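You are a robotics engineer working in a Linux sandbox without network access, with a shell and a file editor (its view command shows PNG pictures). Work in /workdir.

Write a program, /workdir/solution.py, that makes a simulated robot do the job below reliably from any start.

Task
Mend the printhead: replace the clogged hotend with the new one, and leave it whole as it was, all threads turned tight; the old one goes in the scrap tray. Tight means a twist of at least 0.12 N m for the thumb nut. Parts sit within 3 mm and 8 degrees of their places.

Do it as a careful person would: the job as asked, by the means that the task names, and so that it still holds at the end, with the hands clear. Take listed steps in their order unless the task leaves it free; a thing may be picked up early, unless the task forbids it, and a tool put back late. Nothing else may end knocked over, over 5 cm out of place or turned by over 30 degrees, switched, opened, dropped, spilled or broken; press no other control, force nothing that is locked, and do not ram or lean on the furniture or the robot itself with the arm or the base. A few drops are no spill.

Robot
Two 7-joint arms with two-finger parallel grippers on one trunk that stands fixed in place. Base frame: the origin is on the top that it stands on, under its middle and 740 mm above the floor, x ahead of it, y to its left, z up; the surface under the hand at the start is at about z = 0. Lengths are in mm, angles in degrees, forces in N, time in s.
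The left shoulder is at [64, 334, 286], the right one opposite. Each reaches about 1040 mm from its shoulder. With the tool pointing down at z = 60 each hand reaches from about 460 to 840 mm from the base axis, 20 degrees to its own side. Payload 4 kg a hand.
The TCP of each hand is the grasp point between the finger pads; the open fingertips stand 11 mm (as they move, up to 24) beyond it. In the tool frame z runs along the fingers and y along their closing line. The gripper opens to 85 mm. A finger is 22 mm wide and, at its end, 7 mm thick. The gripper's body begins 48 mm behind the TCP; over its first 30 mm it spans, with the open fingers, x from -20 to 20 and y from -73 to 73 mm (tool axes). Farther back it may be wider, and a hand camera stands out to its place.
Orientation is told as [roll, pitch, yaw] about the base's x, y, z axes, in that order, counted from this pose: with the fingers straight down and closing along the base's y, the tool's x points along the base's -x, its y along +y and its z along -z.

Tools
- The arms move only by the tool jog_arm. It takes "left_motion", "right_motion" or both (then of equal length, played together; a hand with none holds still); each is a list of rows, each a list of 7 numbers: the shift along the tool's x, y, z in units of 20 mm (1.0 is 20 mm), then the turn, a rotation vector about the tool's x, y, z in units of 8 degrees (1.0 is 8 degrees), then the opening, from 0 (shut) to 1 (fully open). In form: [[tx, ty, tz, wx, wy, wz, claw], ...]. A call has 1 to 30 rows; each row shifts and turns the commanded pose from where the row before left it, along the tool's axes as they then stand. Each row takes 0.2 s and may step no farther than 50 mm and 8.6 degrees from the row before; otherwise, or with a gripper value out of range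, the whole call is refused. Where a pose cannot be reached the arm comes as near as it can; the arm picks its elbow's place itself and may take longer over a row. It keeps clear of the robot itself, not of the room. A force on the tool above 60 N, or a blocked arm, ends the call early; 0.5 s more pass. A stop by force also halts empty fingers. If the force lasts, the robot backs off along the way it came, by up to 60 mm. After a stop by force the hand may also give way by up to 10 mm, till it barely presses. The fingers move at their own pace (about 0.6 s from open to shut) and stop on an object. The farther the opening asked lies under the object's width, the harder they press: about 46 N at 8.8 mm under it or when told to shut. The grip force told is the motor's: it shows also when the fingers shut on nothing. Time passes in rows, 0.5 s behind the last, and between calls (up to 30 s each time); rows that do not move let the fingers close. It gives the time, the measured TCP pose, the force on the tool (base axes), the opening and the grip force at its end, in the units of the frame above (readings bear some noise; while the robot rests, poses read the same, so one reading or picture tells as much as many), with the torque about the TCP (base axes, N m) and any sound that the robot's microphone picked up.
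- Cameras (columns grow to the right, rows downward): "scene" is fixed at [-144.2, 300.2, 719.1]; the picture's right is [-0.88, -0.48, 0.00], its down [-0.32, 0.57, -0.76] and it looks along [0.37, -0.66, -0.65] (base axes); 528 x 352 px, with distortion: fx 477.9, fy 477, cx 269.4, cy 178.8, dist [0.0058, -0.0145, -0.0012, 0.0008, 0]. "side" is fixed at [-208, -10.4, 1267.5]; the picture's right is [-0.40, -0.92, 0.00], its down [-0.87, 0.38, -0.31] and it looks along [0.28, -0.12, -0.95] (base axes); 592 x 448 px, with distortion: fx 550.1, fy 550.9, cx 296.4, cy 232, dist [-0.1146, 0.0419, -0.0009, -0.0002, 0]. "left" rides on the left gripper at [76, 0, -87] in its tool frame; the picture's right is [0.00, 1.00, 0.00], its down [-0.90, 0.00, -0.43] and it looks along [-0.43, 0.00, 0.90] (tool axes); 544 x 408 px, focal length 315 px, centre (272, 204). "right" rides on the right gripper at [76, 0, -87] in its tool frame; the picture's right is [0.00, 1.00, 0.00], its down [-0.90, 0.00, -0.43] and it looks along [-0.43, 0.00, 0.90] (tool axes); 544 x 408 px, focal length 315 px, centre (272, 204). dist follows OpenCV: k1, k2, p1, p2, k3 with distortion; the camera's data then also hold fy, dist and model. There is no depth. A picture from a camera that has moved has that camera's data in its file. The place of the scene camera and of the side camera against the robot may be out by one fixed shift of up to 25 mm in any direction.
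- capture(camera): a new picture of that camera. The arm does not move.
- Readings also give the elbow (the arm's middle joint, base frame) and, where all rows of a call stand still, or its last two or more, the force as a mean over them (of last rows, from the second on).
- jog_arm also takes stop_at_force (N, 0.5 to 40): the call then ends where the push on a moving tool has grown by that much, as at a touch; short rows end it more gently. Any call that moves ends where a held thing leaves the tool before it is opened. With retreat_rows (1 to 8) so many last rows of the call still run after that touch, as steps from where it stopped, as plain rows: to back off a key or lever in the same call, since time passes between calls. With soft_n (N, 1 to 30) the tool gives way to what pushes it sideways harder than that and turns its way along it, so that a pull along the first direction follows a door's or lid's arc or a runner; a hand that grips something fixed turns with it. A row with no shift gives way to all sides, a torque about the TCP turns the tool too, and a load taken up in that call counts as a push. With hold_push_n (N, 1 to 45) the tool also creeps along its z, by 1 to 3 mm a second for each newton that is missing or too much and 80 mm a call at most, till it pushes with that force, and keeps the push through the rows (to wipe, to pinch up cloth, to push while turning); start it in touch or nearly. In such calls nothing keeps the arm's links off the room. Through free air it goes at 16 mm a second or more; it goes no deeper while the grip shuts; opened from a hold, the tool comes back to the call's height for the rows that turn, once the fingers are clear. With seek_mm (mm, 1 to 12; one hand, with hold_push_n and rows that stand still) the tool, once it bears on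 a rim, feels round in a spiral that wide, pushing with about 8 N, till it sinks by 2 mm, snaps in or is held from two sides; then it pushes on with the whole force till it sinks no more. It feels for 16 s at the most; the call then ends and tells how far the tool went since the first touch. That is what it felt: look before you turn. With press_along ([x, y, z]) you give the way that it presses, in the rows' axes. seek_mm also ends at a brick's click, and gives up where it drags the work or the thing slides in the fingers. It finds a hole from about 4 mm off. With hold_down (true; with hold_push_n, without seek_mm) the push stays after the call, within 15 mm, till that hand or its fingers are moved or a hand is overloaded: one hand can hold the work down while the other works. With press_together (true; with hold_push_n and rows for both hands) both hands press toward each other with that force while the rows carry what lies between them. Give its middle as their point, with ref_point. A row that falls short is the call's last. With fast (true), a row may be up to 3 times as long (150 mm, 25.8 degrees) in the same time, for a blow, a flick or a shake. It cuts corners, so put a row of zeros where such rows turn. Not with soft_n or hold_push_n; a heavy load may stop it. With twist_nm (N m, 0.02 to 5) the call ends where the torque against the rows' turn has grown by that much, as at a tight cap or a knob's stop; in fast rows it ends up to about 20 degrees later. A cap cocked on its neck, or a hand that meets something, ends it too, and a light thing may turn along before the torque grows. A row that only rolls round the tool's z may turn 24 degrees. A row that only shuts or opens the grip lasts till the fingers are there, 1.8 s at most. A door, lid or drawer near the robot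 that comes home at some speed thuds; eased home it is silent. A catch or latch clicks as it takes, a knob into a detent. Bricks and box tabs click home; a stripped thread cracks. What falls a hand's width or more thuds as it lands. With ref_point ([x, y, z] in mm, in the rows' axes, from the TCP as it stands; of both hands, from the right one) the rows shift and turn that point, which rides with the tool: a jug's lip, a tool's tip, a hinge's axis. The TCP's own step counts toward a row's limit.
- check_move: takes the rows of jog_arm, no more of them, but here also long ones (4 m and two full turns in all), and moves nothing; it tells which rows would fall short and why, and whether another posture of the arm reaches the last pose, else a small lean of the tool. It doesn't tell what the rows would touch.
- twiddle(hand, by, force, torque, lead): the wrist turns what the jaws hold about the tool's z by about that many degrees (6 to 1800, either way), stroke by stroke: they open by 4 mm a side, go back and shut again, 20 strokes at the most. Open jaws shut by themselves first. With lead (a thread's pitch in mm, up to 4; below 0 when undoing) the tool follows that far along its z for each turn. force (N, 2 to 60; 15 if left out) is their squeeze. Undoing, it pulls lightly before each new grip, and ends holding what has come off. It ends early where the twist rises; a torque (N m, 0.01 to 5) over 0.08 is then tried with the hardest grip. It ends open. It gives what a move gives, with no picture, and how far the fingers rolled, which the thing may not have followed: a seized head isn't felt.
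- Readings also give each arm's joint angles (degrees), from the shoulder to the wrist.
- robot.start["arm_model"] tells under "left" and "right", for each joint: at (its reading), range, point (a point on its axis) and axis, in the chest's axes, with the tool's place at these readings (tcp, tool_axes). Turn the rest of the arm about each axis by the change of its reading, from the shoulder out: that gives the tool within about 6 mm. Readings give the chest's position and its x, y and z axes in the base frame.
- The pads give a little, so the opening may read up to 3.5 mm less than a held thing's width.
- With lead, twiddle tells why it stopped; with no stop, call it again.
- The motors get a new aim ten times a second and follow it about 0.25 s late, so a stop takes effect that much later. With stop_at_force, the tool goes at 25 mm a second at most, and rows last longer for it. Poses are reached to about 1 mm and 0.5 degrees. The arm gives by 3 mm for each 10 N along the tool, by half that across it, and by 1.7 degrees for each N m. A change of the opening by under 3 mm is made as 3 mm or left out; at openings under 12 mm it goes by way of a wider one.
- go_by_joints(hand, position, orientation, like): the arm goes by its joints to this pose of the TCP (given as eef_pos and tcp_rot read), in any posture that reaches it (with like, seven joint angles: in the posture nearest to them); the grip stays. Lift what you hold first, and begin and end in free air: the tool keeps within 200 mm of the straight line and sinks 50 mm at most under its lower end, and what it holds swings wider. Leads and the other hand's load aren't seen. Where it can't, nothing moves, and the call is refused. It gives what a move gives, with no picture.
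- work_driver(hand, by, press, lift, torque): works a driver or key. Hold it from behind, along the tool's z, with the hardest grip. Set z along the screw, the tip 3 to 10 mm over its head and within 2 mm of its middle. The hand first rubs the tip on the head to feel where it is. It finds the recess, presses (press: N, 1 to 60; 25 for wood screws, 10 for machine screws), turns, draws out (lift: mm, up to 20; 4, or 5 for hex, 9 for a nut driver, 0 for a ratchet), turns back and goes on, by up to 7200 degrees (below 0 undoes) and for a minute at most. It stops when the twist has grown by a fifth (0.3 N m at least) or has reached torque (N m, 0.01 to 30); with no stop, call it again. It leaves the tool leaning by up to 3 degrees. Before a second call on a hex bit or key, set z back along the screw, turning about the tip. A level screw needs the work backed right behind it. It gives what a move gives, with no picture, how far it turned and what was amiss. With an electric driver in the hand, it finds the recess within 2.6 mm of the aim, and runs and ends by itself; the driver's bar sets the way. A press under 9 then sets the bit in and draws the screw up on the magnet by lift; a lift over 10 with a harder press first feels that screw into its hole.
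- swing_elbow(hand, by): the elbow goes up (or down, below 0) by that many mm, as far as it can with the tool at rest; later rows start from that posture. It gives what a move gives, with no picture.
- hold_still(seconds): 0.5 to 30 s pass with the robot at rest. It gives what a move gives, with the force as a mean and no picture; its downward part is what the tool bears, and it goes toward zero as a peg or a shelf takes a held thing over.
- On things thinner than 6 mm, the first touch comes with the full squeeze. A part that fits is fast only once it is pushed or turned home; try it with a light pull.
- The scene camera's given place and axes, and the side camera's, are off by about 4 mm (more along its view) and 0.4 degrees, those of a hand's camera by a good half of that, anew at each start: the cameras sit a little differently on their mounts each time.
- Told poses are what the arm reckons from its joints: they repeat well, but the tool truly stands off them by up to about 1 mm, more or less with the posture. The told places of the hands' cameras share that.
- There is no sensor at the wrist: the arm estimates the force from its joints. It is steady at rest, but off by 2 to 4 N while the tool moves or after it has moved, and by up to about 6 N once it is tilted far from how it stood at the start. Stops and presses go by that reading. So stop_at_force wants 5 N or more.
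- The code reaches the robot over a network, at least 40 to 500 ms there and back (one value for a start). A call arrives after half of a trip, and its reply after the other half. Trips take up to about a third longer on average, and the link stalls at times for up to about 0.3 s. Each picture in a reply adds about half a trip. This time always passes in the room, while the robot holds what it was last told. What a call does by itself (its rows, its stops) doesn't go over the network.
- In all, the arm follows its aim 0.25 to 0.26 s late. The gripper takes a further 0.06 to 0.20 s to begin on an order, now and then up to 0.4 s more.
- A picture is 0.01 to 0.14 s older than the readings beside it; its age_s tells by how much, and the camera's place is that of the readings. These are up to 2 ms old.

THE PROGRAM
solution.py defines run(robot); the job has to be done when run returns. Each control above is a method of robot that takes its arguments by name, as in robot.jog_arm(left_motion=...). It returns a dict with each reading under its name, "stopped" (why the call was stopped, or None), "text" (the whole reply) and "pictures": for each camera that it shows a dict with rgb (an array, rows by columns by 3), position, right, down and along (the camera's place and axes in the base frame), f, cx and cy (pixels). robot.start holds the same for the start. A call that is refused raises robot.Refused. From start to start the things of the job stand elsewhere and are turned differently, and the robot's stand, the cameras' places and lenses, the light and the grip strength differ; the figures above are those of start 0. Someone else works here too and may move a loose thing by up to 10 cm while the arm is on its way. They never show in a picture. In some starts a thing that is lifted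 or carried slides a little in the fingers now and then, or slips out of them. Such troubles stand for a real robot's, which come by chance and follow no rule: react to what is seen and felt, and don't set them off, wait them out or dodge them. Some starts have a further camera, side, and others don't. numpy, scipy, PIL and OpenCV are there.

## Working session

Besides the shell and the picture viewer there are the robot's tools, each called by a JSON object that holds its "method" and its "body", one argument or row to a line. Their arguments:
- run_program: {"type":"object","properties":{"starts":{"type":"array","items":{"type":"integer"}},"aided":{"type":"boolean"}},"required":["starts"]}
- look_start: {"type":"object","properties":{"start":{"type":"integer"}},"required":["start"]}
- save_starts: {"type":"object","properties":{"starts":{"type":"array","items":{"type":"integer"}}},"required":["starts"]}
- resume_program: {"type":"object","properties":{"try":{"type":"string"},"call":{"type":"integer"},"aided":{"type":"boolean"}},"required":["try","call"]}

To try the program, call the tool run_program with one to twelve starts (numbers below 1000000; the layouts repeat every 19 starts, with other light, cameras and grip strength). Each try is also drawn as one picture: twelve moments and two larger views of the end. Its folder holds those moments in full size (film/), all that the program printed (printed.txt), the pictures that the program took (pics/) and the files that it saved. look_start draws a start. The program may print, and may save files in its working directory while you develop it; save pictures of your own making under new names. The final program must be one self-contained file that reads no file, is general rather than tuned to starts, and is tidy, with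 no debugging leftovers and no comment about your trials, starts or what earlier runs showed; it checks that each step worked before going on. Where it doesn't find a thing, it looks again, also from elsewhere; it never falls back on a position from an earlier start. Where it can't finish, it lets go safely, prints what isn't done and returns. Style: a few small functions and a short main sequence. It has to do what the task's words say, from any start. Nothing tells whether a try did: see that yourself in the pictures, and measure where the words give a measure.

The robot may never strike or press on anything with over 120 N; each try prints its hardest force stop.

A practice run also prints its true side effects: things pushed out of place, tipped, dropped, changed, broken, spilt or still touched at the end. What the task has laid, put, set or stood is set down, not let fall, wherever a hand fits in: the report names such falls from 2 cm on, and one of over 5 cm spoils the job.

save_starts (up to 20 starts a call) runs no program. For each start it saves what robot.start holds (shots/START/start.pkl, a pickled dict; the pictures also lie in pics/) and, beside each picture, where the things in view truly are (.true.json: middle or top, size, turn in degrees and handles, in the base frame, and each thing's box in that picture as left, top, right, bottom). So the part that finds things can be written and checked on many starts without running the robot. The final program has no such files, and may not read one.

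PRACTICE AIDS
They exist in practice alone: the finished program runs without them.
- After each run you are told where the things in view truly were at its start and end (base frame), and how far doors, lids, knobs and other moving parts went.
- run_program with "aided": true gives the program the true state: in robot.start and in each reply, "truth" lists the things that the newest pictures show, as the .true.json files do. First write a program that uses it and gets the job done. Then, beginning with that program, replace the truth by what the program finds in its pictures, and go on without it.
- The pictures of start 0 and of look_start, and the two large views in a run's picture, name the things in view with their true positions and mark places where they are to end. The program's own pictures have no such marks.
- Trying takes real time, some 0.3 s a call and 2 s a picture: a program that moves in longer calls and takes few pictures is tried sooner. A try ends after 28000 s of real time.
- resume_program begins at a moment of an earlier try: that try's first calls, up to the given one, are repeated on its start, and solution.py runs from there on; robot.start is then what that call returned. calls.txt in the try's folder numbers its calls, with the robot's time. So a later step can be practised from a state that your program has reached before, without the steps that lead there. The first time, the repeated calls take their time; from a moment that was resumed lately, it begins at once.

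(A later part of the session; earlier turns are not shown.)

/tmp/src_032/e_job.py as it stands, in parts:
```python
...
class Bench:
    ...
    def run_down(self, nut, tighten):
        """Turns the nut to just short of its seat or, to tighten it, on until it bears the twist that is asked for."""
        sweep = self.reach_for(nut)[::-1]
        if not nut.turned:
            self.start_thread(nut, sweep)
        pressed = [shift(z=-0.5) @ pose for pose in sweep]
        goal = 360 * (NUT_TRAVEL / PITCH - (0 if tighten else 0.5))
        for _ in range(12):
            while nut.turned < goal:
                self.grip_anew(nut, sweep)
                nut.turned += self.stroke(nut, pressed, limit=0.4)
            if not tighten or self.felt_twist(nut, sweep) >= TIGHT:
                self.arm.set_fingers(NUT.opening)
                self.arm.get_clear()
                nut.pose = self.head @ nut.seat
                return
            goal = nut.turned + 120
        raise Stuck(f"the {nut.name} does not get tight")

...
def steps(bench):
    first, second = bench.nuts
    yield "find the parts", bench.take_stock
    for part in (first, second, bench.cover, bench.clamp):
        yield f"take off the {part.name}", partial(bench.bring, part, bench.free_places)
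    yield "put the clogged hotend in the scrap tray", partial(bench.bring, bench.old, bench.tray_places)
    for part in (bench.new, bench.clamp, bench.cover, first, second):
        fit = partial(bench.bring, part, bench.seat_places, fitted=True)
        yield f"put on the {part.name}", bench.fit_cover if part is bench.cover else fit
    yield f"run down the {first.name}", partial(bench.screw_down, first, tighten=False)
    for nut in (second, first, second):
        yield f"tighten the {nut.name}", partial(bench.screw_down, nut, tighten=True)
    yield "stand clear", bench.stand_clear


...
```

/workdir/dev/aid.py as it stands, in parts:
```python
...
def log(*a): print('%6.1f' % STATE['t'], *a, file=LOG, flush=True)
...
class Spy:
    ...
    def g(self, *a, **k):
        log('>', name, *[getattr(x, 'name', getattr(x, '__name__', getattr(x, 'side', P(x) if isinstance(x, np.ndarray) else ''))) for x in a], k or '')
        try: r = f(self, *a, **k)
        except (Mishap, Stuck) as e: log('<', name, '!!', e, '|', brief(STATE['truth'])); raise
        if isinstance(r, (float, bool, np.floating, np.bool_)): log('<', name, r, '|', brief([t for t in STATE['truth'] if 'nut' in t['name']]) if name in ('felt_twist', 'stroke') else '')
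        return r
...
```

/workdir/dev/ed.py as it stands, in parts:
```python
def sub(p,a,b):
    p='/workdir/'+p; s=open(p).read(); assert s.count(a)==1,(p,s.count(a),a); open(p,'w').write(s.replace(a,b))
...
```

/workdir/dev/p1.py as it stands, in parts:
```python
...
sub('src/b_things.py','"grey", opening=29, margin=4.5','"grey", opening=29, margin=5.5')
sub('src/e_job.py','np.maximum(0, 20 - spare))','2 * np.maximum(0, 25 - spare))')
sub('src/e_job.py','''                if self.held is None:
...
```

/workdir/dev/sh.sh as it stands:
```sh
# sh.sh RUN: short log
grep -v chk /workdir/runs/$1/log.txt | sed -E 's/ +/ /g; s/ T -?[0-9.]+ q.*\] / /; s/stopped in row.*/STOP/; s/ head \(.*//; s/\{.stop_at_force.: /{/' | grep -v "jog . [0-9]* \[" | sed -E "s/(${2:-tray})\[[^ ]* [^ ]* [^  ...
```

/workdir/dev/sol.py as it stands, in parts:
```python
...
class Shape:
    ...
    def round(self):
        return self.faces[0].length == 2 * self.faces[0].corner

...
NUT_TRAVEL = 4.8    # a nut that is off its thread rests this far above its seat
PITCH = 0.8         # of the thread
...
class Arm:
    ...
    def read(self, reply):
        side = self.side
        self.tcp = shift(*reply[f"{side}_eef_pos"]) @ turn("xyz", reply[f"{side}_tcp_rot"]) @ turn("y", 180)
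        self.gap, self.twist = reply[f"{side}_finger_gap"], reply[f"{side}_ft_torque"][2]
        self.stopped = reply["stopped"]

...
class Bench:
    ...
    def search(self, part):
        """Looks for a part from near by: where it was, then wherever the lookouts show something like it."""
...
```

```bash
cd /workdir; grep -v chk runs/033_start223/log.txt | awk '/> bring new hotend/{f=1} /> bring hotend clamp seat/{f=0} f' | sed -E 's/ +/ /g; s/ T -?[0-9.]+ q.*\] / /; s/\{.stop_at_force.: /{/; s/ head \(.*//' | cut -c1-150 | head -120
```

```text
 675.5 > bring new hotend seat_places {'fitted': True}
 683.1 jog l 30 [264.8, 79.7, 394.8] [-0.2, 0.1, 158.1] g 28.4 0.1 F [0.2, -0.1, -1.1] 
 684.9 jog l 6 [247.4, 226.5, 395.4] [-0.1, 0.2, -179.8] g 28.4 0.1 F [-0.1, 0.6, -1.5] 
 686.2 jog l 1 [247.6, 226.0, 395.4] [-0.5, 0.0, -179.9] g 85.3 0.0 F [0.5, 1.2, -1.0] 
 691.4 go_ r 0 {'hand': 'right'} [59.9, -579.8, 330.0] [-0.1, 0.1, 89.7] g 85.3 0.1 F [-0.4, 0.0, 0.8] 
 691.4 > pick new hotend (5.2 0.0 31.3 y0.0 t15) (5.2 0.0 31.3 y0.0 t15) 
 694.5 jog r 12 [43.4, -552.5, 124.8] [-0.3, -15.4, 134.4] g 29.7 0.1 F [2.3, 1.7, 0.1] 
 695.3 jog r 1 [43.2, -552.5, 125.3] [-0.2, -15.2, 134.4] g 29.7 0.1 F [2.4, 1.2, -0.4] 
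 696.1 jog r 1 [43.2, -552.6, 125.3] [-0.2, -15.2, 134.4] g 29.7 0.0 F [2.3, 1.3, -0.4] 
 696.1 pic 19 
 696.1 confirm new hotend (39.2 -548.8 0.0 y-43.5 t0) moved 1.4 like 1.00 
 697.0 jog r 1 [42.7, -551.7, 125.4] [-0.2, -15.2, 136.8] g 29.7 0.1 F [2.4, 1.9, -0.6] 
 701.0 jog r 17 {8} [41.6, -551.9, 44.5] [-0.3, -15.3, 136.7] g 29.7 0.0 F [1.6, 0.7, -0.1] 
 702.7 jog r 6 {7} [41.8, -551.4, 32.3] [-0.2, -15.2, 136.7] g 29.7 0.1 F [1.2, 1.3, 0.1] 
 703.5 jog r 1 {8} [42.7, -552.7, 33.0] [0.2, -15.0, 136.6] g 29.7 0.1 F [1.2, 0.3, 1.5] 
 704.2 jog r 1 {7} [42.9, -553.0, 32.0] [0.2, -15.0, 136.6] g 29.7 0.1 F [2.5, 0.8, 1.4] 
 705.2 jog r 1 [42.9, -553.0, 32.1] [0.2, -15.0, 136.6] g 21.9 51.7 F [2.2, 0.7, 1.6] 
 709.5 jog r 19 {9} [43.1, -551.7, 126.5] [0.2, -14.9, 136.6] g 21.9 51.7 F [1.7, 1.8, -0.9] 
 710.3 jog r 1 {8} [42.9, -551.6, 126.2] [0.2, -15.0, 136.6] g 21.9 52.0 F [1.7, 1.9, -1.0] 
 711.0 jog r 1 [42.9, -551.6, 126.2] [0.2, -15.0, 136.6] g 21.9 51.8 F [1.7, 1.8, -1.0] 
 711.0 > put free_places 
 711.0 > set_down (324.0 -220.0 0.0 y-43.5 t0) 
 712.4 jog r 17 [145.6, -550.1, 126.1] [2.3, -10.6, 136.6] g 0.0 41.3 F [1.4, 0.9, -0.2] stopped in row 4 (right hand): the held thing left the tool; 
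 712.4 < set_down !! the right arm was stopped (stopped in row 4 (right hand): the held thing left the tool; the commanded pose is now the measured on
 712.4 < put !! the right arm was stopped (stopped in row 4 (right hand): the held thing left the tool; the commanded pose is now the measured one) | 
 712.4 > recover new hotend 
 712.4 > back_off 
 713.6 jog r 1 [145.9, -550.1, 125.9] [2.3, -10.5, 136.7] g 28.1 0.1 F [1.5, 0.1, 1.1] 
 714.3 jog r 1 [145.9, -550.1, 125.9] [2.3, -10.5, 136.7] g 28.1 0.0 F [1.5, 0.1, 1.2] 
 714.3 > search new hotend 
 714.3 spot new hotend 0.0 (142.5 -548.9 93.7 y-42.8 t5) 0
 716.8 jog r 8 [153.4, -548.6, 190.1] [0.3, -0.2, 180.0] g 28.1 0.0 F [1.7, 0.4, -0.2] 
 717.9 jog r 1 [153.0, -548.8, 190.1] [0.1, 0.1, 180.0] g 59.9 0.1 F [1.0, 0.7, 1.5] 
 718.7 jog r 1 [153.0, -548.8, 190.2] [0.1, 0.1, 180.0] g 59.9 0.2 F [1.0, 0.8, 1.5] 
 718.7 pic 20 
 721.6 jog r 11 [143.2, -558.7, 189.7] [0.0, 0.2, 90.0] g 59.9 0.1 F [2.1, -0.9, 1.5] 
 722.4 jog r 1 [143.1, -558.9, 189.7] [0.0, 0.2, 90.2] g 59.9 0.0 F [2.1, -0.6, 1.6] 
 723.1 jog r 1 [143.1, -558.9, 189.7] [0.0, 0.2, 90.2] g 59.9 0.1 F [2.1, -0.6, 1.6] 
 723.1 pic 21 
 723.1 spot new hotend 0.92 (139.0 -572.9 0.0 y154.9 t0) 2
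 723.1 > pick new hotend (-2.8 0.0 30.6 y0.0 t8) (-2.8 0.0 30.6 y0.0 t8) 
 728.1 jog r 16 [141.7, -573.8, 124.3] [0.0, 8.0, -25.2] g 28.9 0.0 F [0.3, 1.5, 1.5] 
 728.9 jog r 1 [141.7, -574.0, 124.6] [-0.1, 7.9, -25.1] g 28.9 0.2 F [0.3, 1.4, 1.4] 
 729.6 jog r 1 [141.7, -574.0, 124.6] [-0.1, 7.9, -25.1] g 28.9 0.0 F [0.4, 1.4, 1.4] 
 729.6 pic 22 
 729.6 confirm new hotend (138.9 -573.9 0.0 y155.8 t0) moved 1.0 like 0.99 
 730.6 jog r 1 [141.5, -575.6, 124.6] [-0.1, 7.9, -24.1] g 28.9 0.1 F [-0.2, -0.4, 0.9] 
 734.5 jog r 17 {8} [142.1, -575.3, 42.3] [0.0, 8.0, -24.1] g 28.9 0.1 F [0.8, 1.1, 0.4] 
 736.3 jog r 6 {7} [142.1, -575.4, 29.9] [0.0, 8.0, -24.1] g 28.9 0.1 F [0.0, 0.1, 0.3] 
 737.5 jog r 1 [142.1, -575.5, 30.0] [0.0, 8.0, -24.1] g 21.9 51.8 F [0.0, 0.1, 0.5] 
 741.8 jog r 19 {9} [141.5, -575.4, 124.6] [-0.1, 7.9, -24.2] g 21.9 51.9 F [0.8, 0.2, -0.3] 
 742.6 jog r 1 {8} [141.4, -575.2, 124.2] [0.0, 8.0, -24.1] g 21.9 51.4 F [0.8, 0.3, -0.4] 
 743.3 jog r 1 [141.4, -575.2, 124.3] [0.0, 8.0, -24.1] g 21.9 51.6 F [0.8, 0.3, -0.5] 
 743.3 > put free_places 
 743.3 > set_down (324.0 -220.0 0.0 y155.8 t0) 
 750.1 jog r 30 [336.9, -367.9, 123.9] [-5.7, -1.8, -138.6] g 21.9 51.8 F [1.0, 0.4, 0.5] 
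 753.4 jog r 14 [327.8, -221.8, 124.2] [-0.1, 8.3, -24.3] g 21.9 52.3 F [1.4, 1.0, 0.0] 
 754.2 jog r 1 [328.1, -221.8, 124.3] [-0.1, 8.1, -24.4] g 21.9 51.3 F [1.7, 0.5, 0.4] 
 758.3 jog r 18 {8} [328.1, -222.0, 36.5] [-0.1, 8.2, -24.4] g 21.9 51.8 F [2.0, 0.8, 0.2] 
 760.1 jog r 6 {7} [328.0, -222.1, 30.1] [-0.1, 8.1, -24.4] g 21.9 51.6 F [0.7, -0.3, 1.8] stopped in row 6 (right hand): the force on the tool change
 761.0 jog r 1 [328.1, -222.1, 30.1] [-0.1, 8.2, -24.4] g 28.9 0.1 F [0.9, -0.2, 1.3] 
 762.2 jog r 3 [327.8, -222.4, 125.6] [0.0, 8.0, -24.4] g 28.9 0.0 F [2.2, 0.6, 0.1] 
 763.0 jog r 1 [327.9, -222.2, 125.1] [-0.1, 8.1, -24.4] g 28.9 0.1 F [2.1, 0.7, -0.1] 
 763.0 pic 23 
 763.0 confirm new hotend (324.6 -220.9 0.0 y155.6 t0) moved 1.1 like 1.00 
 769.8 jog r 30 [158.1, -569.1, 329.1] [-1.6, -0.2, 139.1] g 28.9 0.1 F [1.1, 1.3, 0.4] 
 771.5 jog r 6 [59.4, -580.7, 328.2] [-0.4, -0.3, 89.9] g 28.9 0.1 F [1.0, -0.5, 0.6] 
 772.7 jog r 1 [59.7, -580.7, 328.2] [0.0, 0.0, 89.9] g 84.8 0.1 F [0.0, -0.5, -0.2] 
 782.7 go_ r 0 {'hand': 'right'} [-77.5, -650.5, 266.8] [-2.2, 3.6, 10.1] g 84.8 0.1 F [0.8, 0.5, 1.6] 
 782.7 > pick new hotend (0.0 0.0 29.4 y0.0 t0) (0.0 0.0 29.4 y0.0 t0) 
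 789.3 jog l 30 [327.4, -208.1, 394.7] [-0.1, -0.1, -19.6] g 28.9 0.0 F [0.6, 0.3, -0.3] 
 794.3 jog l 20 [325.9, -221.2, 125.1] [-0.1, 0.0, -24.3] g 28.9 0.1 F [-0.1, -0.9, -0.5] 
 795.1 jog l 1 [325.7, -221.0, 125.0] [-0.1, 0.0, -24.3] g 28.9 0.1 F [0.2, -0.8, -1.0] 
 795.8 jog l 1 [325.6, -221.0, 125.1] [-0.1, 0.0, -24.3] g 28.9 0.0 F [0.2, -0.8, -0.9] 
 795.8 pic 24 
 795.8 confirm new hotend (324.8 -220.7 0.0 y155.5 t0) moved 0.3 like 1.00 
 796.8 jog l 1 [325.6, -221.0, 125.0] [-0.1, 0.0, -24.3] g 28.9 0.0 F [0.1, -0.8, -1.1] 
 800.7 jog l 17 {8} [325.1, -221.4, 41.5] [-0.1, 0.0, -24.4] g 28.9 0.1 F [0.1, 0.3, -0.1] 
 802.5 jog l 6 {7} [325.0, -221.1, 30.2] [-0.1, 0.0, -24.3] g 28.9 0.1 F [-0.2, -0.1, -1.0] 
 803.6 jog l 1 [325.6, -222.1, 30.7] [-0.2, -0.1, -24.3] g 21.9 51.5 F [-0.9, -0.4, 0.2] 
 808.3 jog l 20 {9} [325.0, -221.2, 126.4] [-0.1, 0.0, -24.3] g 21.9 51.5 F [-0.8, 1.3, -1.5] 
 809.1 jog l 1 {8} [325.8, -221.1, 126.0] [-0.1, 0.0, -24.3] g 21.9 51.8 F [-0.8, 1.4, -1.4] 
 809.8 jog l 1 [325.8, -221.1, 126.1] [-0.1, 0.0, -24.3] g 21.9 51.7 F [-0.8, 1.4, -1.2] 
 809.8 > put seat_places 
 809.8 > set_down (170.3 -300.1 36.0 y0.0 t0) 
 815.5 jog l 25 [169.5, -300.6, 126.0] [0.2, 0.2, 179.9] g 21.9 51.6 F [0.2, -0.3, -1.6] 
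 816.3 jog l 1 [169.4, -300.7, 126.3] [0.3, 0.2, 179.7] g 21.9 51.9 F [0.3, -0.2, -1.5] 
 817.0 jog l 1 [169.1, -300.0, 125.2] [-0.2, -0.1, -179.8] g 21.9 52.0 F [0.3, 0.1, -1.3] 
 819.8 jog l 11 {8} [169.1, -300.2, 73.8] [-0.1, -0.1, -179.8] g 21.9 52.2 F [0.9, -0.1, -1.4] 
 821.5 jog l 6 {7} [169.2, -300.4, 70.8] [-0.2, -0.1, -179.8] g 21.9 52.1 F [0.8, 0.1, -0.8] stopped in row 6 (left hand): the force on the tool chang
 843.3 jog l 3 {'hold_push_n': 8, 'seek_mm': 3} [174.2, -299.5, 71.1] [1.5, 0.9, 176.5] g 21.9 51.8 F [-2.4, 1.0, 7.8] 
 844.2 jog l 2 {8} [173.7, -299.8, 70.9] [0.2, 0.2, -178.6] g 21.9 51.8 F [2.8, 0.0, 7.4] 
 845.6 jog l 5 {7} [172.7, -299.0, 70.8] [0.0, -0.1, -178.7] g 21.9 51.2 F [-0.7, 0.6, -0.6] stopped in row 4 (left hand): the force on the tool chang
 862.8 jog l 3 {'hold_push_n': 8, 'seek_mm': 3} [175.1, -297.0, 70.7] [0.0, -0.1, -178.9] g 21.9 51.8 F [-4.6, 6.2, 9.6] 
 863.5 jog l 1 {8} [175.1, -298.4, 70.6] [0.1, -0.1, 179.2] g 21.9 51.6 F [1.4, 3.7, 6.3] 
 865.0 jog l 5 {7} [174.6, -298.5, 70.6] [0.1, -0.2, 179.1] g 21.9 51.9 F [1.0, 1.4, -1.1] stopped in row 5 (left hand): the force on the tool changed
 882.1 jog l 3 {'hold_push_n': 8, 'seek_mm': 3} [175.4, -295.2, 70.8] [-1.0, -0.4, 179.0] g 21.9 52.1 F [-3.1, 2.6, 6.8] 
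 882.1 < set_down !! the new hotend does not go down into its place | 
 882.1 < put !! the new hotend does not go down into its place | 
 882.1 > recover new hotend 
 882.1 > back_off 
 883.1 jog l 2 [176.9, -295.3, 119.1] [-1.3, 0.0, 179.9] g 21.9 51.7 F [0.8, 0.8, -1.8] 
 884.5 jog l 4 {8} [192.4, -290.8, 120.0] [-1.2, 0.0, 180.0] g 21.9 51.5 F [-0.4, 0.9, -1.0] 
 885.2 jog l 1 {7} [192.1, -290.8, 119.7] [-1.3, 0.0, 180.0] g 21.9 51.9 F [-0.6, 1.0, -0.9] 
 886.1 jog l 1 [191.8, -290.9, 126.2] [-1.2, 0.0, 179.9] g 21.9 52.2 F [0.4, 0.8, -1.3] 
 886.1 > put free_places 
 886.1 > set_down (324.0 -220.0 0.0 y155.5 t0) 
 891.9 jog l 25 [325.6, -220.7, 125.6] [0.0, 0.2, -24.6] g 21.9 52.0 F [-1.1, -0.5, -1.2] 
 892.7 jog l 1 [325.6, -220.9, 125.8] [0.0, 0.1, -24.4] g 21.9 51.7 F [-0.9, -0.5, -1.4] 
 896.8 jog l 18 {8} [326.1, -221.3, 39.6] [0.0, 0.1, -24.4] g 21.9 51.6 F [1.1, -0.4, -1.0] 
 898.6 jog l 6 {7} [326.1, -221.0, 30.7] [0.0, 0.0, -24.4] g 21.9 51.7 F [0.7, 1.6, 4.6] 
 900.5 jog l 1 [326.1, -220.9, 30.7] [0.0, 0.1, -24.4] g 28.9 0.1 F [1.6, 0.6, -0.4] 
 901.6 jog l 3 [325.6, -221.1, 126.2] [0.0, 0.2, -24.5] g 28.9 0.1 F [-0.3, 0.6, -1.4] 
 902.4 jog l 1 [325.8, -221.2, 126.0] [0.0, 0.1, -24.4] g 28.9 0.0 F [0.2, 0.7, -1.6] 
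 902.4 pic 25 
 902.4 confirm new hotend (324.8 -220.2 0.0 y155.5 t0) moved 0.8 like 1.00 
 902.4 > search new hotend 
 902.4 spot new hotend 0.0 (324.8 -220.2 0.0 y155.5 t0) 0
 908.8 jog l 27 [336.5, -220.3, 190.8] [0.2, -0.2, -179.7] g 28.9 0.1 F [0.1, 0.1, -1.3] 
 909.9 jog l 1 [336.1, -220.4, 190.9] [0.2, -0.2, 179.8] g 60.8 0.0 F [0.2, 0.0, -1.5] 
```

```bash
cd /workdir; cat dev/f7.py; python dev/f7.py 033_start223:19:39,-549,7:40 033_start223:22:139,-574,7:40 033_start223:24:325,-221,7:40 033_start221:19:141,-564,7:40 2>&1 | tail -3
```

```text
import sys,pickle,cv2,numpy as np
sys.path.insert(0,'/workdir/dev'); import sol as S
# usage: run:n:x,y,z:half ...
ims=[]
for a in sys.argv[1:]:
    run,n,p,h=a.split(':'); h=int(h)
    x=pickle.load(open(f'/workdir/runs/{run}/v{int(n):03d}.pkl','rb'))
    v=S.View(x['picture'],x['gap'],x['error']); c=v.pixels(np.array([eval(p)],float))[0]
    im=cv2.getRectSubPix(np.ascontiguousarray(x['picture']['rgb']),(2*h,2*h),tuple(map(float,c)))
    im=cv2.resize(im,(320,320),interpolation=cv2.INTER_CUBIC); cv2.putText(im,run[-2:]+'/'+n,(3,14),0,.5,(255,255,255),1); ims.append(im)
while len(ims)%4: ims.append(ims[0]*0)
cv2.imwrite('/workdir/v/a.png',np.vstack([np.hstack(ims[i:i+4]) for i in range(0,len(ims),4)])[...,::-1])
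```

View /workdir/v/a.png

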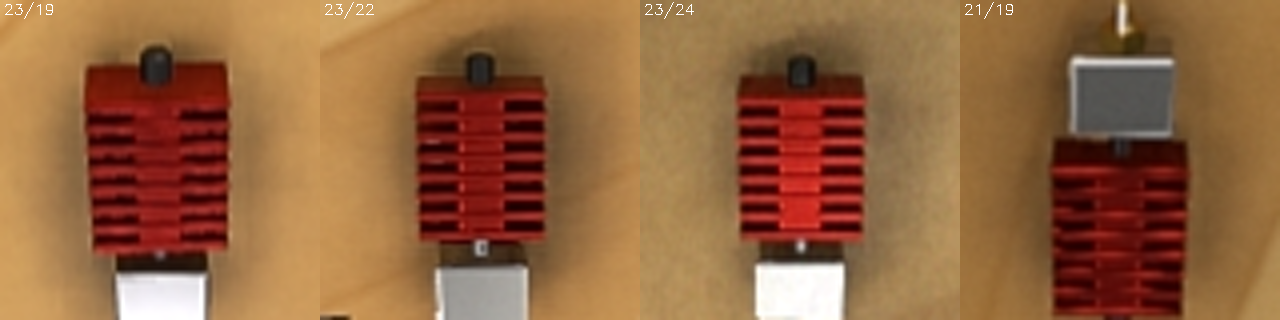

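```bash
cd /workdir; cat > dev/tw.py <<'E'
import re,sys
for run in sys.argv[1:]:
    print('==',run); on=False; line=''
    for l in open(f'/workdir/runs/{run}/log.txt'):
        if '> screw_down' in l:
            if 'True' in l: on=True
            if on: print(line); line=''; print(l.strip()[:70])
        if not on: continue
        m=re.search(r"jog l (\d+) (\{.*?\})? ?\[(.*?)\] \[(.*?)\] g ([\d.]+) ([\d.]+) F \[.*?\] T (-?[\d.]+) q \[.*?\] (.*)",l)
        if '> felt_twist' in l: print(line); line='  felt:'
        if m:
            yaw=float(m[4].split(',')[2]); g=float(m[5])
            if 'twist' in (m[2] or ''): line+=' [stroke%s→%.0f T%s%s]'%(m[1],yaw,m[7],' STOP' if m[8].strip() else '')
            elif line.startswith('  felt'): line+=' %s%s'%('o' if g>22 else '',m[7])
        if '< felt_twist' in l: print(line,'=',l.split()[3][:5], 'grip', grip); line=' '
        if m and float(m[6])>5: grip=m[6]
E
python dev/tw.py 033_start213 033_start222 033_start223 033_start217 | grep -v '^ *$' | cut -c1-230
```

```text
== 033_start213
1183.1 > screw_down right thumb nut {'tighten': True}
 [stroke10→164 T0.03] [stroke10→164 T0.07] [stroke10→164 T0.07] [stroke10→165 T0.15] [stroke10→165 T0.05] [stroke10→165 T0.05] [stroke10→165 T0.11] [stroke10→165 T0.13] [stroke10→164 T0.13] [stroke10→165 T0.06] [stroke10→164 T0.02
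  felt: o0.03 o0.12 0.04 0.11 0.2 0.18 0.25 o0.08 = 0.169 grip 38.9
1482.9 > screw_down left thumb nut {'tighten': True}
 [stroke5→157 T0.26] [stroke5→158 T0.31]
  felt: o0.08 o0.05 0.05 0.17 0.14 0.15 0.23 0.27 o0.08 = 0.19 grip 38.6
1514.5 > screw_down right thumb nut {'tighten': True}
  felt: o0.19 o0.16 0.13 0.2 0.04 0.06 0.21 0.2 0.18 0.21 0.18 0.28 0.2 0.14 = 0.0 grip 38.4
  [stroke10→165 T0.23] [stroke10→165 T0.27]
  felt: o0.27 o-0.06 -0.15 0.12 o-0.01 = 0.13 grip 38.7
== 033_start222
735.8 > screw_down right thumb nut {'tighten': True}
 [stroke9→-23 T0.07] [stroke9→-23 T0.19] [stroke9→-23 T-0.11] [stroke9→-23 T0.13] [stroke9→-23 T-0.07] [stroke9→-23 T0.09] [stroke9→-23 T0.08] [stroke9→-23 T0.09] [stroke9→-23 T0.02] [stroke9→-23 T0.03] [stroke9→-23 T0.0] [stroke9
  felt: o0.04 o-0.01 o0.0 -0.02 -0.02 0.06 0.04 0.03 -0.03 -0.06 0.04 0.07 0.1 0.11 0.14 = 0.0 grip 40.4
  [stroke9→-22 T0.1]
  felt: o-0.05 o0.01 0.07 0.25 0.21 0.19 0.16 0.16 0.07 0.02 0.16 0.17 0.21 0.21 = 0.0 grip 40.5
  [stroke9→-22 T0.18]
  felt: o0.01 o0.07 0.11 0.12 0.13 0.15 0.26 0.22 0.12 0.14 0.01 0.08 0.02 0.0 = 0.0 grip 40.9
  [stroke9→131 T-0.21 STOP] [stroke9→133 T-0.13 STOP] [stroke9→73 T0.03 STOP]
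  felt: o0.09 o0.05 0.1 0.17 0.15 0.14 0.19 0.2 0.14 0.17 0.14 0.18 0.3 o0.18 = 0.12 grip 40.6
948.9 > screw_down left thumb nut {'tighten': True}
 [stroke9→39 T0.03 STOP] [stroke9→-22 T0.05]
  felt: o0.11 o0.01 0.08 0.18 0.25 0.26 0.24 0.12 0.1 0.12 0.11 0.16 0.22 0.12 = 0.0 grip 40.5
  [stroke9→-22 T0.18]
  felt: o0.0 o0.16 0.19 0.29 0.19 0.19 0.28 0.27 0.24 0.27 0.35 0.29 0.19 0.08 = 0.0 grip 40.8
  [stroke9→-22 T0.23]
  felt: o-0.01 o0.02 0.01 0.32 o0.13 = 0.19 grip 40.8
1027.8 > screw_down right thumb nut {'tighten': True}
  felt: o-0.06 o0.03 0.0 0.24 o0.1 = 0.139 grip 40.6
== 033_start223
1240.5 > screw_down right thumb nut {'tighten': True}
 [stroke10→164 T-0.11] [stroke10→165 T0.12] [stroke10→165 T0.03] [stroke10→165 T-0.04] [stroke10→165 T-0.06] [stroke10→165 T-0.09] [stroke10→165 T-0.01] [stroke10→165 T-0.2] [stroke10→165 T-0.02] [stroke10→165 T-0.09] [stroke10→16
  felt: o-0.14 o-0.09 -0.21 -0.07 -0.06 0.02 o-0.2 = 0.22 grip 51.5
1523.1 > screw_down left thumb nut {'tighten': True}
 [stroke5→157 T0.05] [stroke5→158 T0.13]
  felt: o-0.07 o-0.07 -0.1 0.04 0.1 o-0.02 = 0.120 grip 52.0
1553.3 > screw_down right thumb nut {'tighten': True}
  felt: o-0.23 o-0.22 -0.2 -0.05 0.08 o-0.02 = 0.1 grip 51.8
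  [stroke10→-141 T-0.21 STOP] [stroke10→165 T-0.08] [stroke10→-143 T-0.24 STOP] [stroke10→165 T0.0]
  felt: o-0.13 o-0.18 -0.34 -0.05 o-0.18 = 0.13 grip 51.5
== 033_start217
914.2 > screw_down right thumb nut {'tighten': True}
 [stroke9→-23 T0.08] [stroke9→-22 T-0.03] [stroke9→-22 T0.09] [stroke9→-22 T-0.05] [stroke9→-22 T-0.05] [stroke9→-22 T0.05] [stroke9→-22 T-0.05] [stroke9→-23 T-0.02] [stroke9→-23 T-0.02] [stroke9→-22 T0.05] [stroke9→-22 T0.05] [st
  felt: o0.07 o-0.07 -0.07 -0.01 -0.03 -0.06 -0.1 0.09 0.03 0.03 0.01 0.05 -0.13 0.03 = 0.0 grip 50.2
  [stroke9→-22 T0.06]
  felt: o0.01 o0.03 0.05 0.17 0.27 o-0.01 = 0.28 grip 49.3
1094.9 > screw_down left thumb nut {'tighten': True}
 [stroke9→-22 T0.07]
  felt: o-0.03 o-0.02 0.0 0.17 0.33 o0.07 = 0.26 grip 49.5
1128.4 > screw_down right thumb nut {'tighten': True}
  felt: o0.08 o-0.01 -0.16 0.16 o-0.03 = 0.19 grip 49.5
```

```bash
cd /workdir; cat > dev/tw2.py <<'E'
import re,sys,glob,numpy as np
free=[];late=[]
for f in sorted(glob.glob('/workdir/runs/%s_*/log.txt'%sys.argv[1])):
    mode=None; prev=None; n=0; seq=[]
    for l in open(f):
        if '> screw_down' in l: mode=l.split('screw_down')[1].strip(); n=0; seq.append('\n   '+mode[:5]+':')
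        if not mode: continue
        m=re.search(r"jog l (\d+) (\{.*?\})? ?\[(.*?)\] \[(.*?)\] g ([\d.]+) ([\d.]+) F \[.*?\] T (-?[\d.]+) q \[.*?\] (.*)",l)
        if not m: continue
        cur=dict(stroke='twist' in (m[2] or ''),g=float(m[5]),T=float(m[7]),rows=int(m[1]),stop=bool(m[8].strip()),grip=float(m[6]))
        if prev and prev['g']<20 and cur['g']>22 and cur['rows']==1:
            d=prev['T']-cur['T']; n+=1
            if 'False' in mode and n>2 and prev['stroke']: free.append(d)
            seq.append(('%d' if prev['stroke'] else '<%d>')%round(100*d)+'*'*(prev['stop'] and prev['stroke']))
        prev=cur
    print(f.split('/')[-2][-3:],' '.join(seq))
free=np.array(free); print('free',len(free),free.mean().round(3),free.std().round(3),np.sort(free)[-6:])
E
python dev/tw2.py 033 | cut -c1-170
```

```text
212 
   left : 3 <0> -2 -7 18 -11 -2 5 6 -4 -1 3 
   right: -4 <-1> -20 -3 3 -2 -4 25 3 1 -16 -3 2 <-7> 10 <21> 6 <10> 22 <26> 
   left : -7* 2* -3* -10* 4 <10> -8* -6* 11 <19> 
   right: <24>
213 
   left : 1 <-2> 1 4 6 -1 4 -2 12 4 6 2 0 3 5 3 5 1 3 1 0 2 2 
   right: 0 <-2> -2 -6 -2 2 -2 4 -3 -1 -2 -11 4 2 -1 1 -1 10 4 2 -5 -2 2 6 5 0 5 2 11 2 2 -2 -3 14 <17> 
   left : 11 23 <19> 
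   right: <13> 8 0 <13>
214 
   left : -7 <0> 4 0 2 -7 -6 1 12 -6 8 5 
   right: -18 <-1> -4 -5 5 2 4 -1 6 -1 -1 -3 -7 <2> -2* 8 <23> 
   left : -8* 12* 1 <23> 
   right: <30>
215 
   left : 0 <0> -1 0 -1 4 4 1 2 -6 -3 4 
   right: -2 <0> -3 -2 2 -6 -4 -1 -4 -2 0 1 4 <5> -4* 5 <19> 15 <26> 
   left : -14* 13* <16> -8* 24 <18> 
   right: <26>
216 
   left : -2 <13> 11 9 -9 3 12 7 -1 -5 -4 -3 7 -15 -8 11 
   right: 18 <-16> 4 10 2 -12 -5 5 1 -11 13 0 -1 -3 -6 3 -3 3 2 -5 12 6 -4 -1 0 5 4 3 -13 4 -1 -11 8 23 <17> 
   left : -6* -10* -7 <28> 
   right: <35>
217 
   left : -17 <-2> 6 -3 9 9 4 -2 2 8 -1 -2 
   right: -3 <4> 0 0 -4 -3 13 -3 2 0 6 4 0 <4> 5 <28> 
   left : 10 <26> 
   right: <19>
218 
   left : -8 <1> 1 9 0 18 3 -4 14 
   right: 6 <1> 2 35 4 12 -9 16 1 -6 7 18 24 <24> 
   left : <22> 
   right: <24>
219 
   left : -1 <1> 2 -1 -1 2 3 2 -5 -2 1 -2 
   right: 10 <5> 3 1 -3 2 4 -6 8 1 12 16 5 <7> 3 <24> 
   left : -8* 13 <6> -3* 22 <9> -1* 20 <25> 
   right: <28>
220 
   left : 1 <1> -12 10 5 17 16 -14 -4 -9 -1 24 
   right: -1 <0> 25 8 2 9 -5 -1 6 18 8 -2 -2 <5> -8* -7* 2 <26> 
   left : -7* 8 <27> 
   right: <24>
221 
   left : 1 <-3> 1 -1 2 13 9 -4 -3 0 6 -6 2 -1 2 7 -2 -3 2 1 0 5 -1 
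   right: -3 <-6> -3 2 0 3 -1 -3 0 3 7 4 -3 -9 3 -2 5 0 10 3 -3 3 -2 -1 -5 -4 7 0 7 -1 9 -1 7 12 <24> 
   left : 10 21 <19> 
   right: <11> 18 -9* -2* 14 <6> 20 -11* -7* <28>
222 
   left : 6 <0> 1 3 -2 -2 3 2 -6 -6 -5 -2 
   right: -1 <1> 16 0 1 2 0 0 3 -2 -5 -3 3 <10> 15 <18> 17 <13> -6* -14* -6* <12> 
   left : -9* -6 <15> 18 <2> 24 <19> 
   right: <14>
223 
   left : 2 <-5> -2 0 -12 -14 -12 -8 -12 -1 -21 3 -3 -9 -15 -1 -15 11 5 2 -7 3 6 
   right: 1 <-3> 2 1 6 -1 6 13 -8 9 6 4 1 -12 -2 -1 -13 19 5 -17 -1 5 -13 4 9 6 14 -13 2 -4 -2 2 -1 12 <22> 
   left : 11 20 <12> 
   right: <10> -7* 6 -6* 13 <13>
free 154 0.007 0.07 [0.14 0.16 0.17 0.18 0.18 0.24]
```

```bash
cd /workdir; cat > dev/ins.py <<'E'
import re,sys,glob,numpy as np
for pat in sys.argv[2:]:
  for f in sorted(glob.glob('/workdir/runs/%s_*/log.txt'%pat)):
    L=open(f).read().split('\n'); part=None; out=[]
    for i,l in enumerate(L):
        if '> bring' in l: part=l
        if part and sys.argv[1] in part and 'seat_places' in part and '> put seat_places' in l:
            j=i+1; s=''; g=None
            while j<len(L) and '> ' not in L[j][6:10] or j==i+1:
                x=L[j]
                m=re.search(r'set_down \((\S+) (\S+) (\S+)',x)
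                if m: g=np.array([float(v) for v in m.groups()]); s+='seat(%.1f %.1f)'%tuple(g[:2])
                m=re.search(r"jog l (\d+) (\{.*?\})? ?\[(.*?)\] \[(.*?)\] g ([\d.]+)",x)
                if m and m[2] and ("7}" in m[2] or 'seek' in m[2]):
                    p=np.array(eval(m[3])); s+=' %s(%.1f %.1f z%.1f)'%('S' if 'seek' in m[2] else 't',p[0]-g[0],p[1]-g[1],p[2]); r=eval(m[4])
                if 'confirm' in x: s+=' seen'+re.search(r'\(.*?\)',x)[0][:13]
                if '!!' in x: s+=' FAIL'; break
                j+=1
            out.append(s+' p%.0f y%.0f'%(r[1],r[2]))
    for s in out: print(f.split('/')[-2][-3:],s)
E
python dev/ins.py 'new hotend' 033 031 030 | cut -c1-220
```

```text
212 seat(170.1 -100.3) t(-0.1 -0.3 z65.2) seen(169.9 -100.6 p0 y-180
213 seat(169.5 -301.5) t(0.7 0.2 z67.8) S(0.0 2.0 z65.5) seen(169.4 -301.3 p0 y180
214 seat(169.6 -99.6) t(-1.9 0.1 z65.7) seen(169.3 -99.4  p-0 y180
215 seat(170.0 -99.8) t(-5.9 0.3 z68.4) seen(169.7 -100.1 p15 y-180
216 seat(170.6 -299.2) t(0.1 -0.4 z70.1) S(0.2 1.2 z70.3) t(0.9 1.0 z70.5) S(-3.4 0.9 z67.1) t(-2.9 0.1 z66.9) FAIL p-0 y180
216 seat(170.6 -299.2) t(0.7 0.0 z68.2) S(4.3 3.1 z68.3) t(4.1 2.8 z68.3) S(-2.6 0.6 z64.3) t(14.2 10.1 z117.4) seen(170.6 -299.0 p0 y180
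217  p0 y180
218 seat(170.5 -50.0) t(0.2 -0.4 z65.4) seen(171.1 -50.1  p-0 y-0
219 seat(170.3 -99.3) t(0.9 -0.1 z70.2) S(0.2 -2.1 z66.9) seen(170.7 -100.0 p-1 y-180
220 seat(120.1 -50.1) t(-5.3 0.1 z67.7) seen(119.8 -50.2  p15 y180
221 seat(170.5 -300.2) t(2.9 -0.2 z66.5) seen(170.9 -300.8 p-8 y-180
222 seat(170.0 -100.9) t(-2.2 -0.5 z69.7) S(-2.5 -0.7 z67.0) seen(169.9 -101.9 p8 y-180
223 seat(170.3 -300.1) t(-1.1 -0.3 z70.8) S(3.9 0.6 z71.1) t(2.4 1.1 z70.8) S(4.8 3.1 z70.7) t(4.3 1.6 z70.6) S(5.1 4.9 z70.8) FAIL p-0 y179
223 seat(170.3 -300.1) t(0.9 -1.2 z69.2) S(-0.4 -0.1 z65.1) seen(170.3 -300.5 p-0 y179
121  FAIL p-0 y179
121 seat(169.8 -299.2) t(0.3 -0.9 z65.9) seen(169.7 -299.6 p0 y-180
122  FAIL p0 y-180
122 seat(170.8 -100.2) S(-1.5 -3.1 z75.3) t(-1.4 -3.4 z74.5) S(-1.0 -6.5 z74.1) t(-0.7 -6.1 z74.1) S(-0.3 -7.9 z73.5) FAIL p1 y-178
123 seat(169.7 -49.5) t(-0.3 -0.6 z67.2) S(0.4 -1.6 z67.0) t(0.1 -1.1 z66.9) S(-0.2 -0.4 z67.2) t(-0.3 0.1 z67.4) S(-0.6 -0.7 z66.9) FAIL p-0 y-0
123 seat(169.7 -49.5) t(0.4 -0.5 z65.4) seen(170.4 -49.2  p0 y-0
124 seat(169.9 -99.6) t(0.2 -0.2 z66.0) seen(170.2 -99.7  p-0 y-180
126 seat(169.5 -299.6) t(1.0 0.1 z68.7) S(0.1 0.8 z65.8) seen(169.2 -299.4 p0 y-180
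127 seat(170.3 -99.9) t(-4.7 0.2 z67.5) seen(170.7 -100.2 p8 y180
129 seat(120.2 -48.8) t(-6.6 -0.4 z67.6) seen(119.7 -48.6  p15 y-180
170  FAIL p15 y-180
170 seat(169.2 -99.5) t(0.6 -0.5 z68.7) S(-0.7 -0.7 z64.8) seen(167.6 -100.6 p0 y-180
171 seat(169.8 -100.3) t(-0.4 0.4 z64.9) seen(169.3 -99.9  p0 y-179
174 seat(169.6 -100.2) t(-0.1 -0.2 z65.5) seen(168.7 -100.2 p0 y-180
175 seat(170.1 -300.1) t(3.2 -0.6 z66.7) seen(169.5 -300.2 p-8 y-180
177  FAIL p-8 y-180
177  FAIL p-8 y-180
120 seat(170.0 -99.8) t(0.1 -0.7 z68.8) S(0.2 -0.1 z65.0) seen(170.4 -99.5  p1 y-0
```

```bash
cd /workdir; cat > /tmp/e3.py <<'E'
import sys; sys.path.insert(0,'/workdir/dev')
from ed import *
sub('src/e_job.py','goal = 360 * (NUT_TRAVEL / PITCH - (0 if tighten else 0.5))','goal = 360 * (NUT_TRAVEL / PITCH + (0.5 if tighten else -0.5))')
sub('src/e_job.py','''    for nut in (second, first, second):
        yield f"tighten the {nut.name}", partial(bench.screw_down, nut, tighten=True)
''','''    for verb, nut in itertools.product(("tighten", "check"), (second, first)):
        yield f"{verb} the {nut.name}", partial(bench.screw_down, nut, tighten=True)
''')
E
python /tmp/e3.py; sh dev/mk.sh spy; sed -n '/def run_down/,/def screw_down/p' src/e_job.py
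```

```text
    def run_down(self, nut, tighten):
        """Turns the nut to just short of its seat or, to tighten it, on until it bears the twist that is asked for."""
        sweep = self.reach_for(nut)[::-1]
        if not nut.turned:
            self.start_thread(nut, sweep)
        pressed = [shift(z=-0.5) @ pose for pose in sweep]
        goal = 360 * (NUT_TRAVEL / PITCH + (0.5 if tighten else -0.5))
        for _ in range(12):
            while nut.turned < goal:
                self.grip_anew(nut, sweep)
                nut.turned += self.stroke(nut, pressed, limit=0.4)
            if not tighten or self.felt_twist(nut, sweep) >= TIGHT:
                self.arm.set_fingers(NUT.opening)
                self.arm.get_clear()
                nut.pose = self.head @ nut.seat
                return
            goal = nut.turned + 120
        raise Stuck(f"the {nut.name} does not get tight")

    def screw_down(self, nut, tighten):
```

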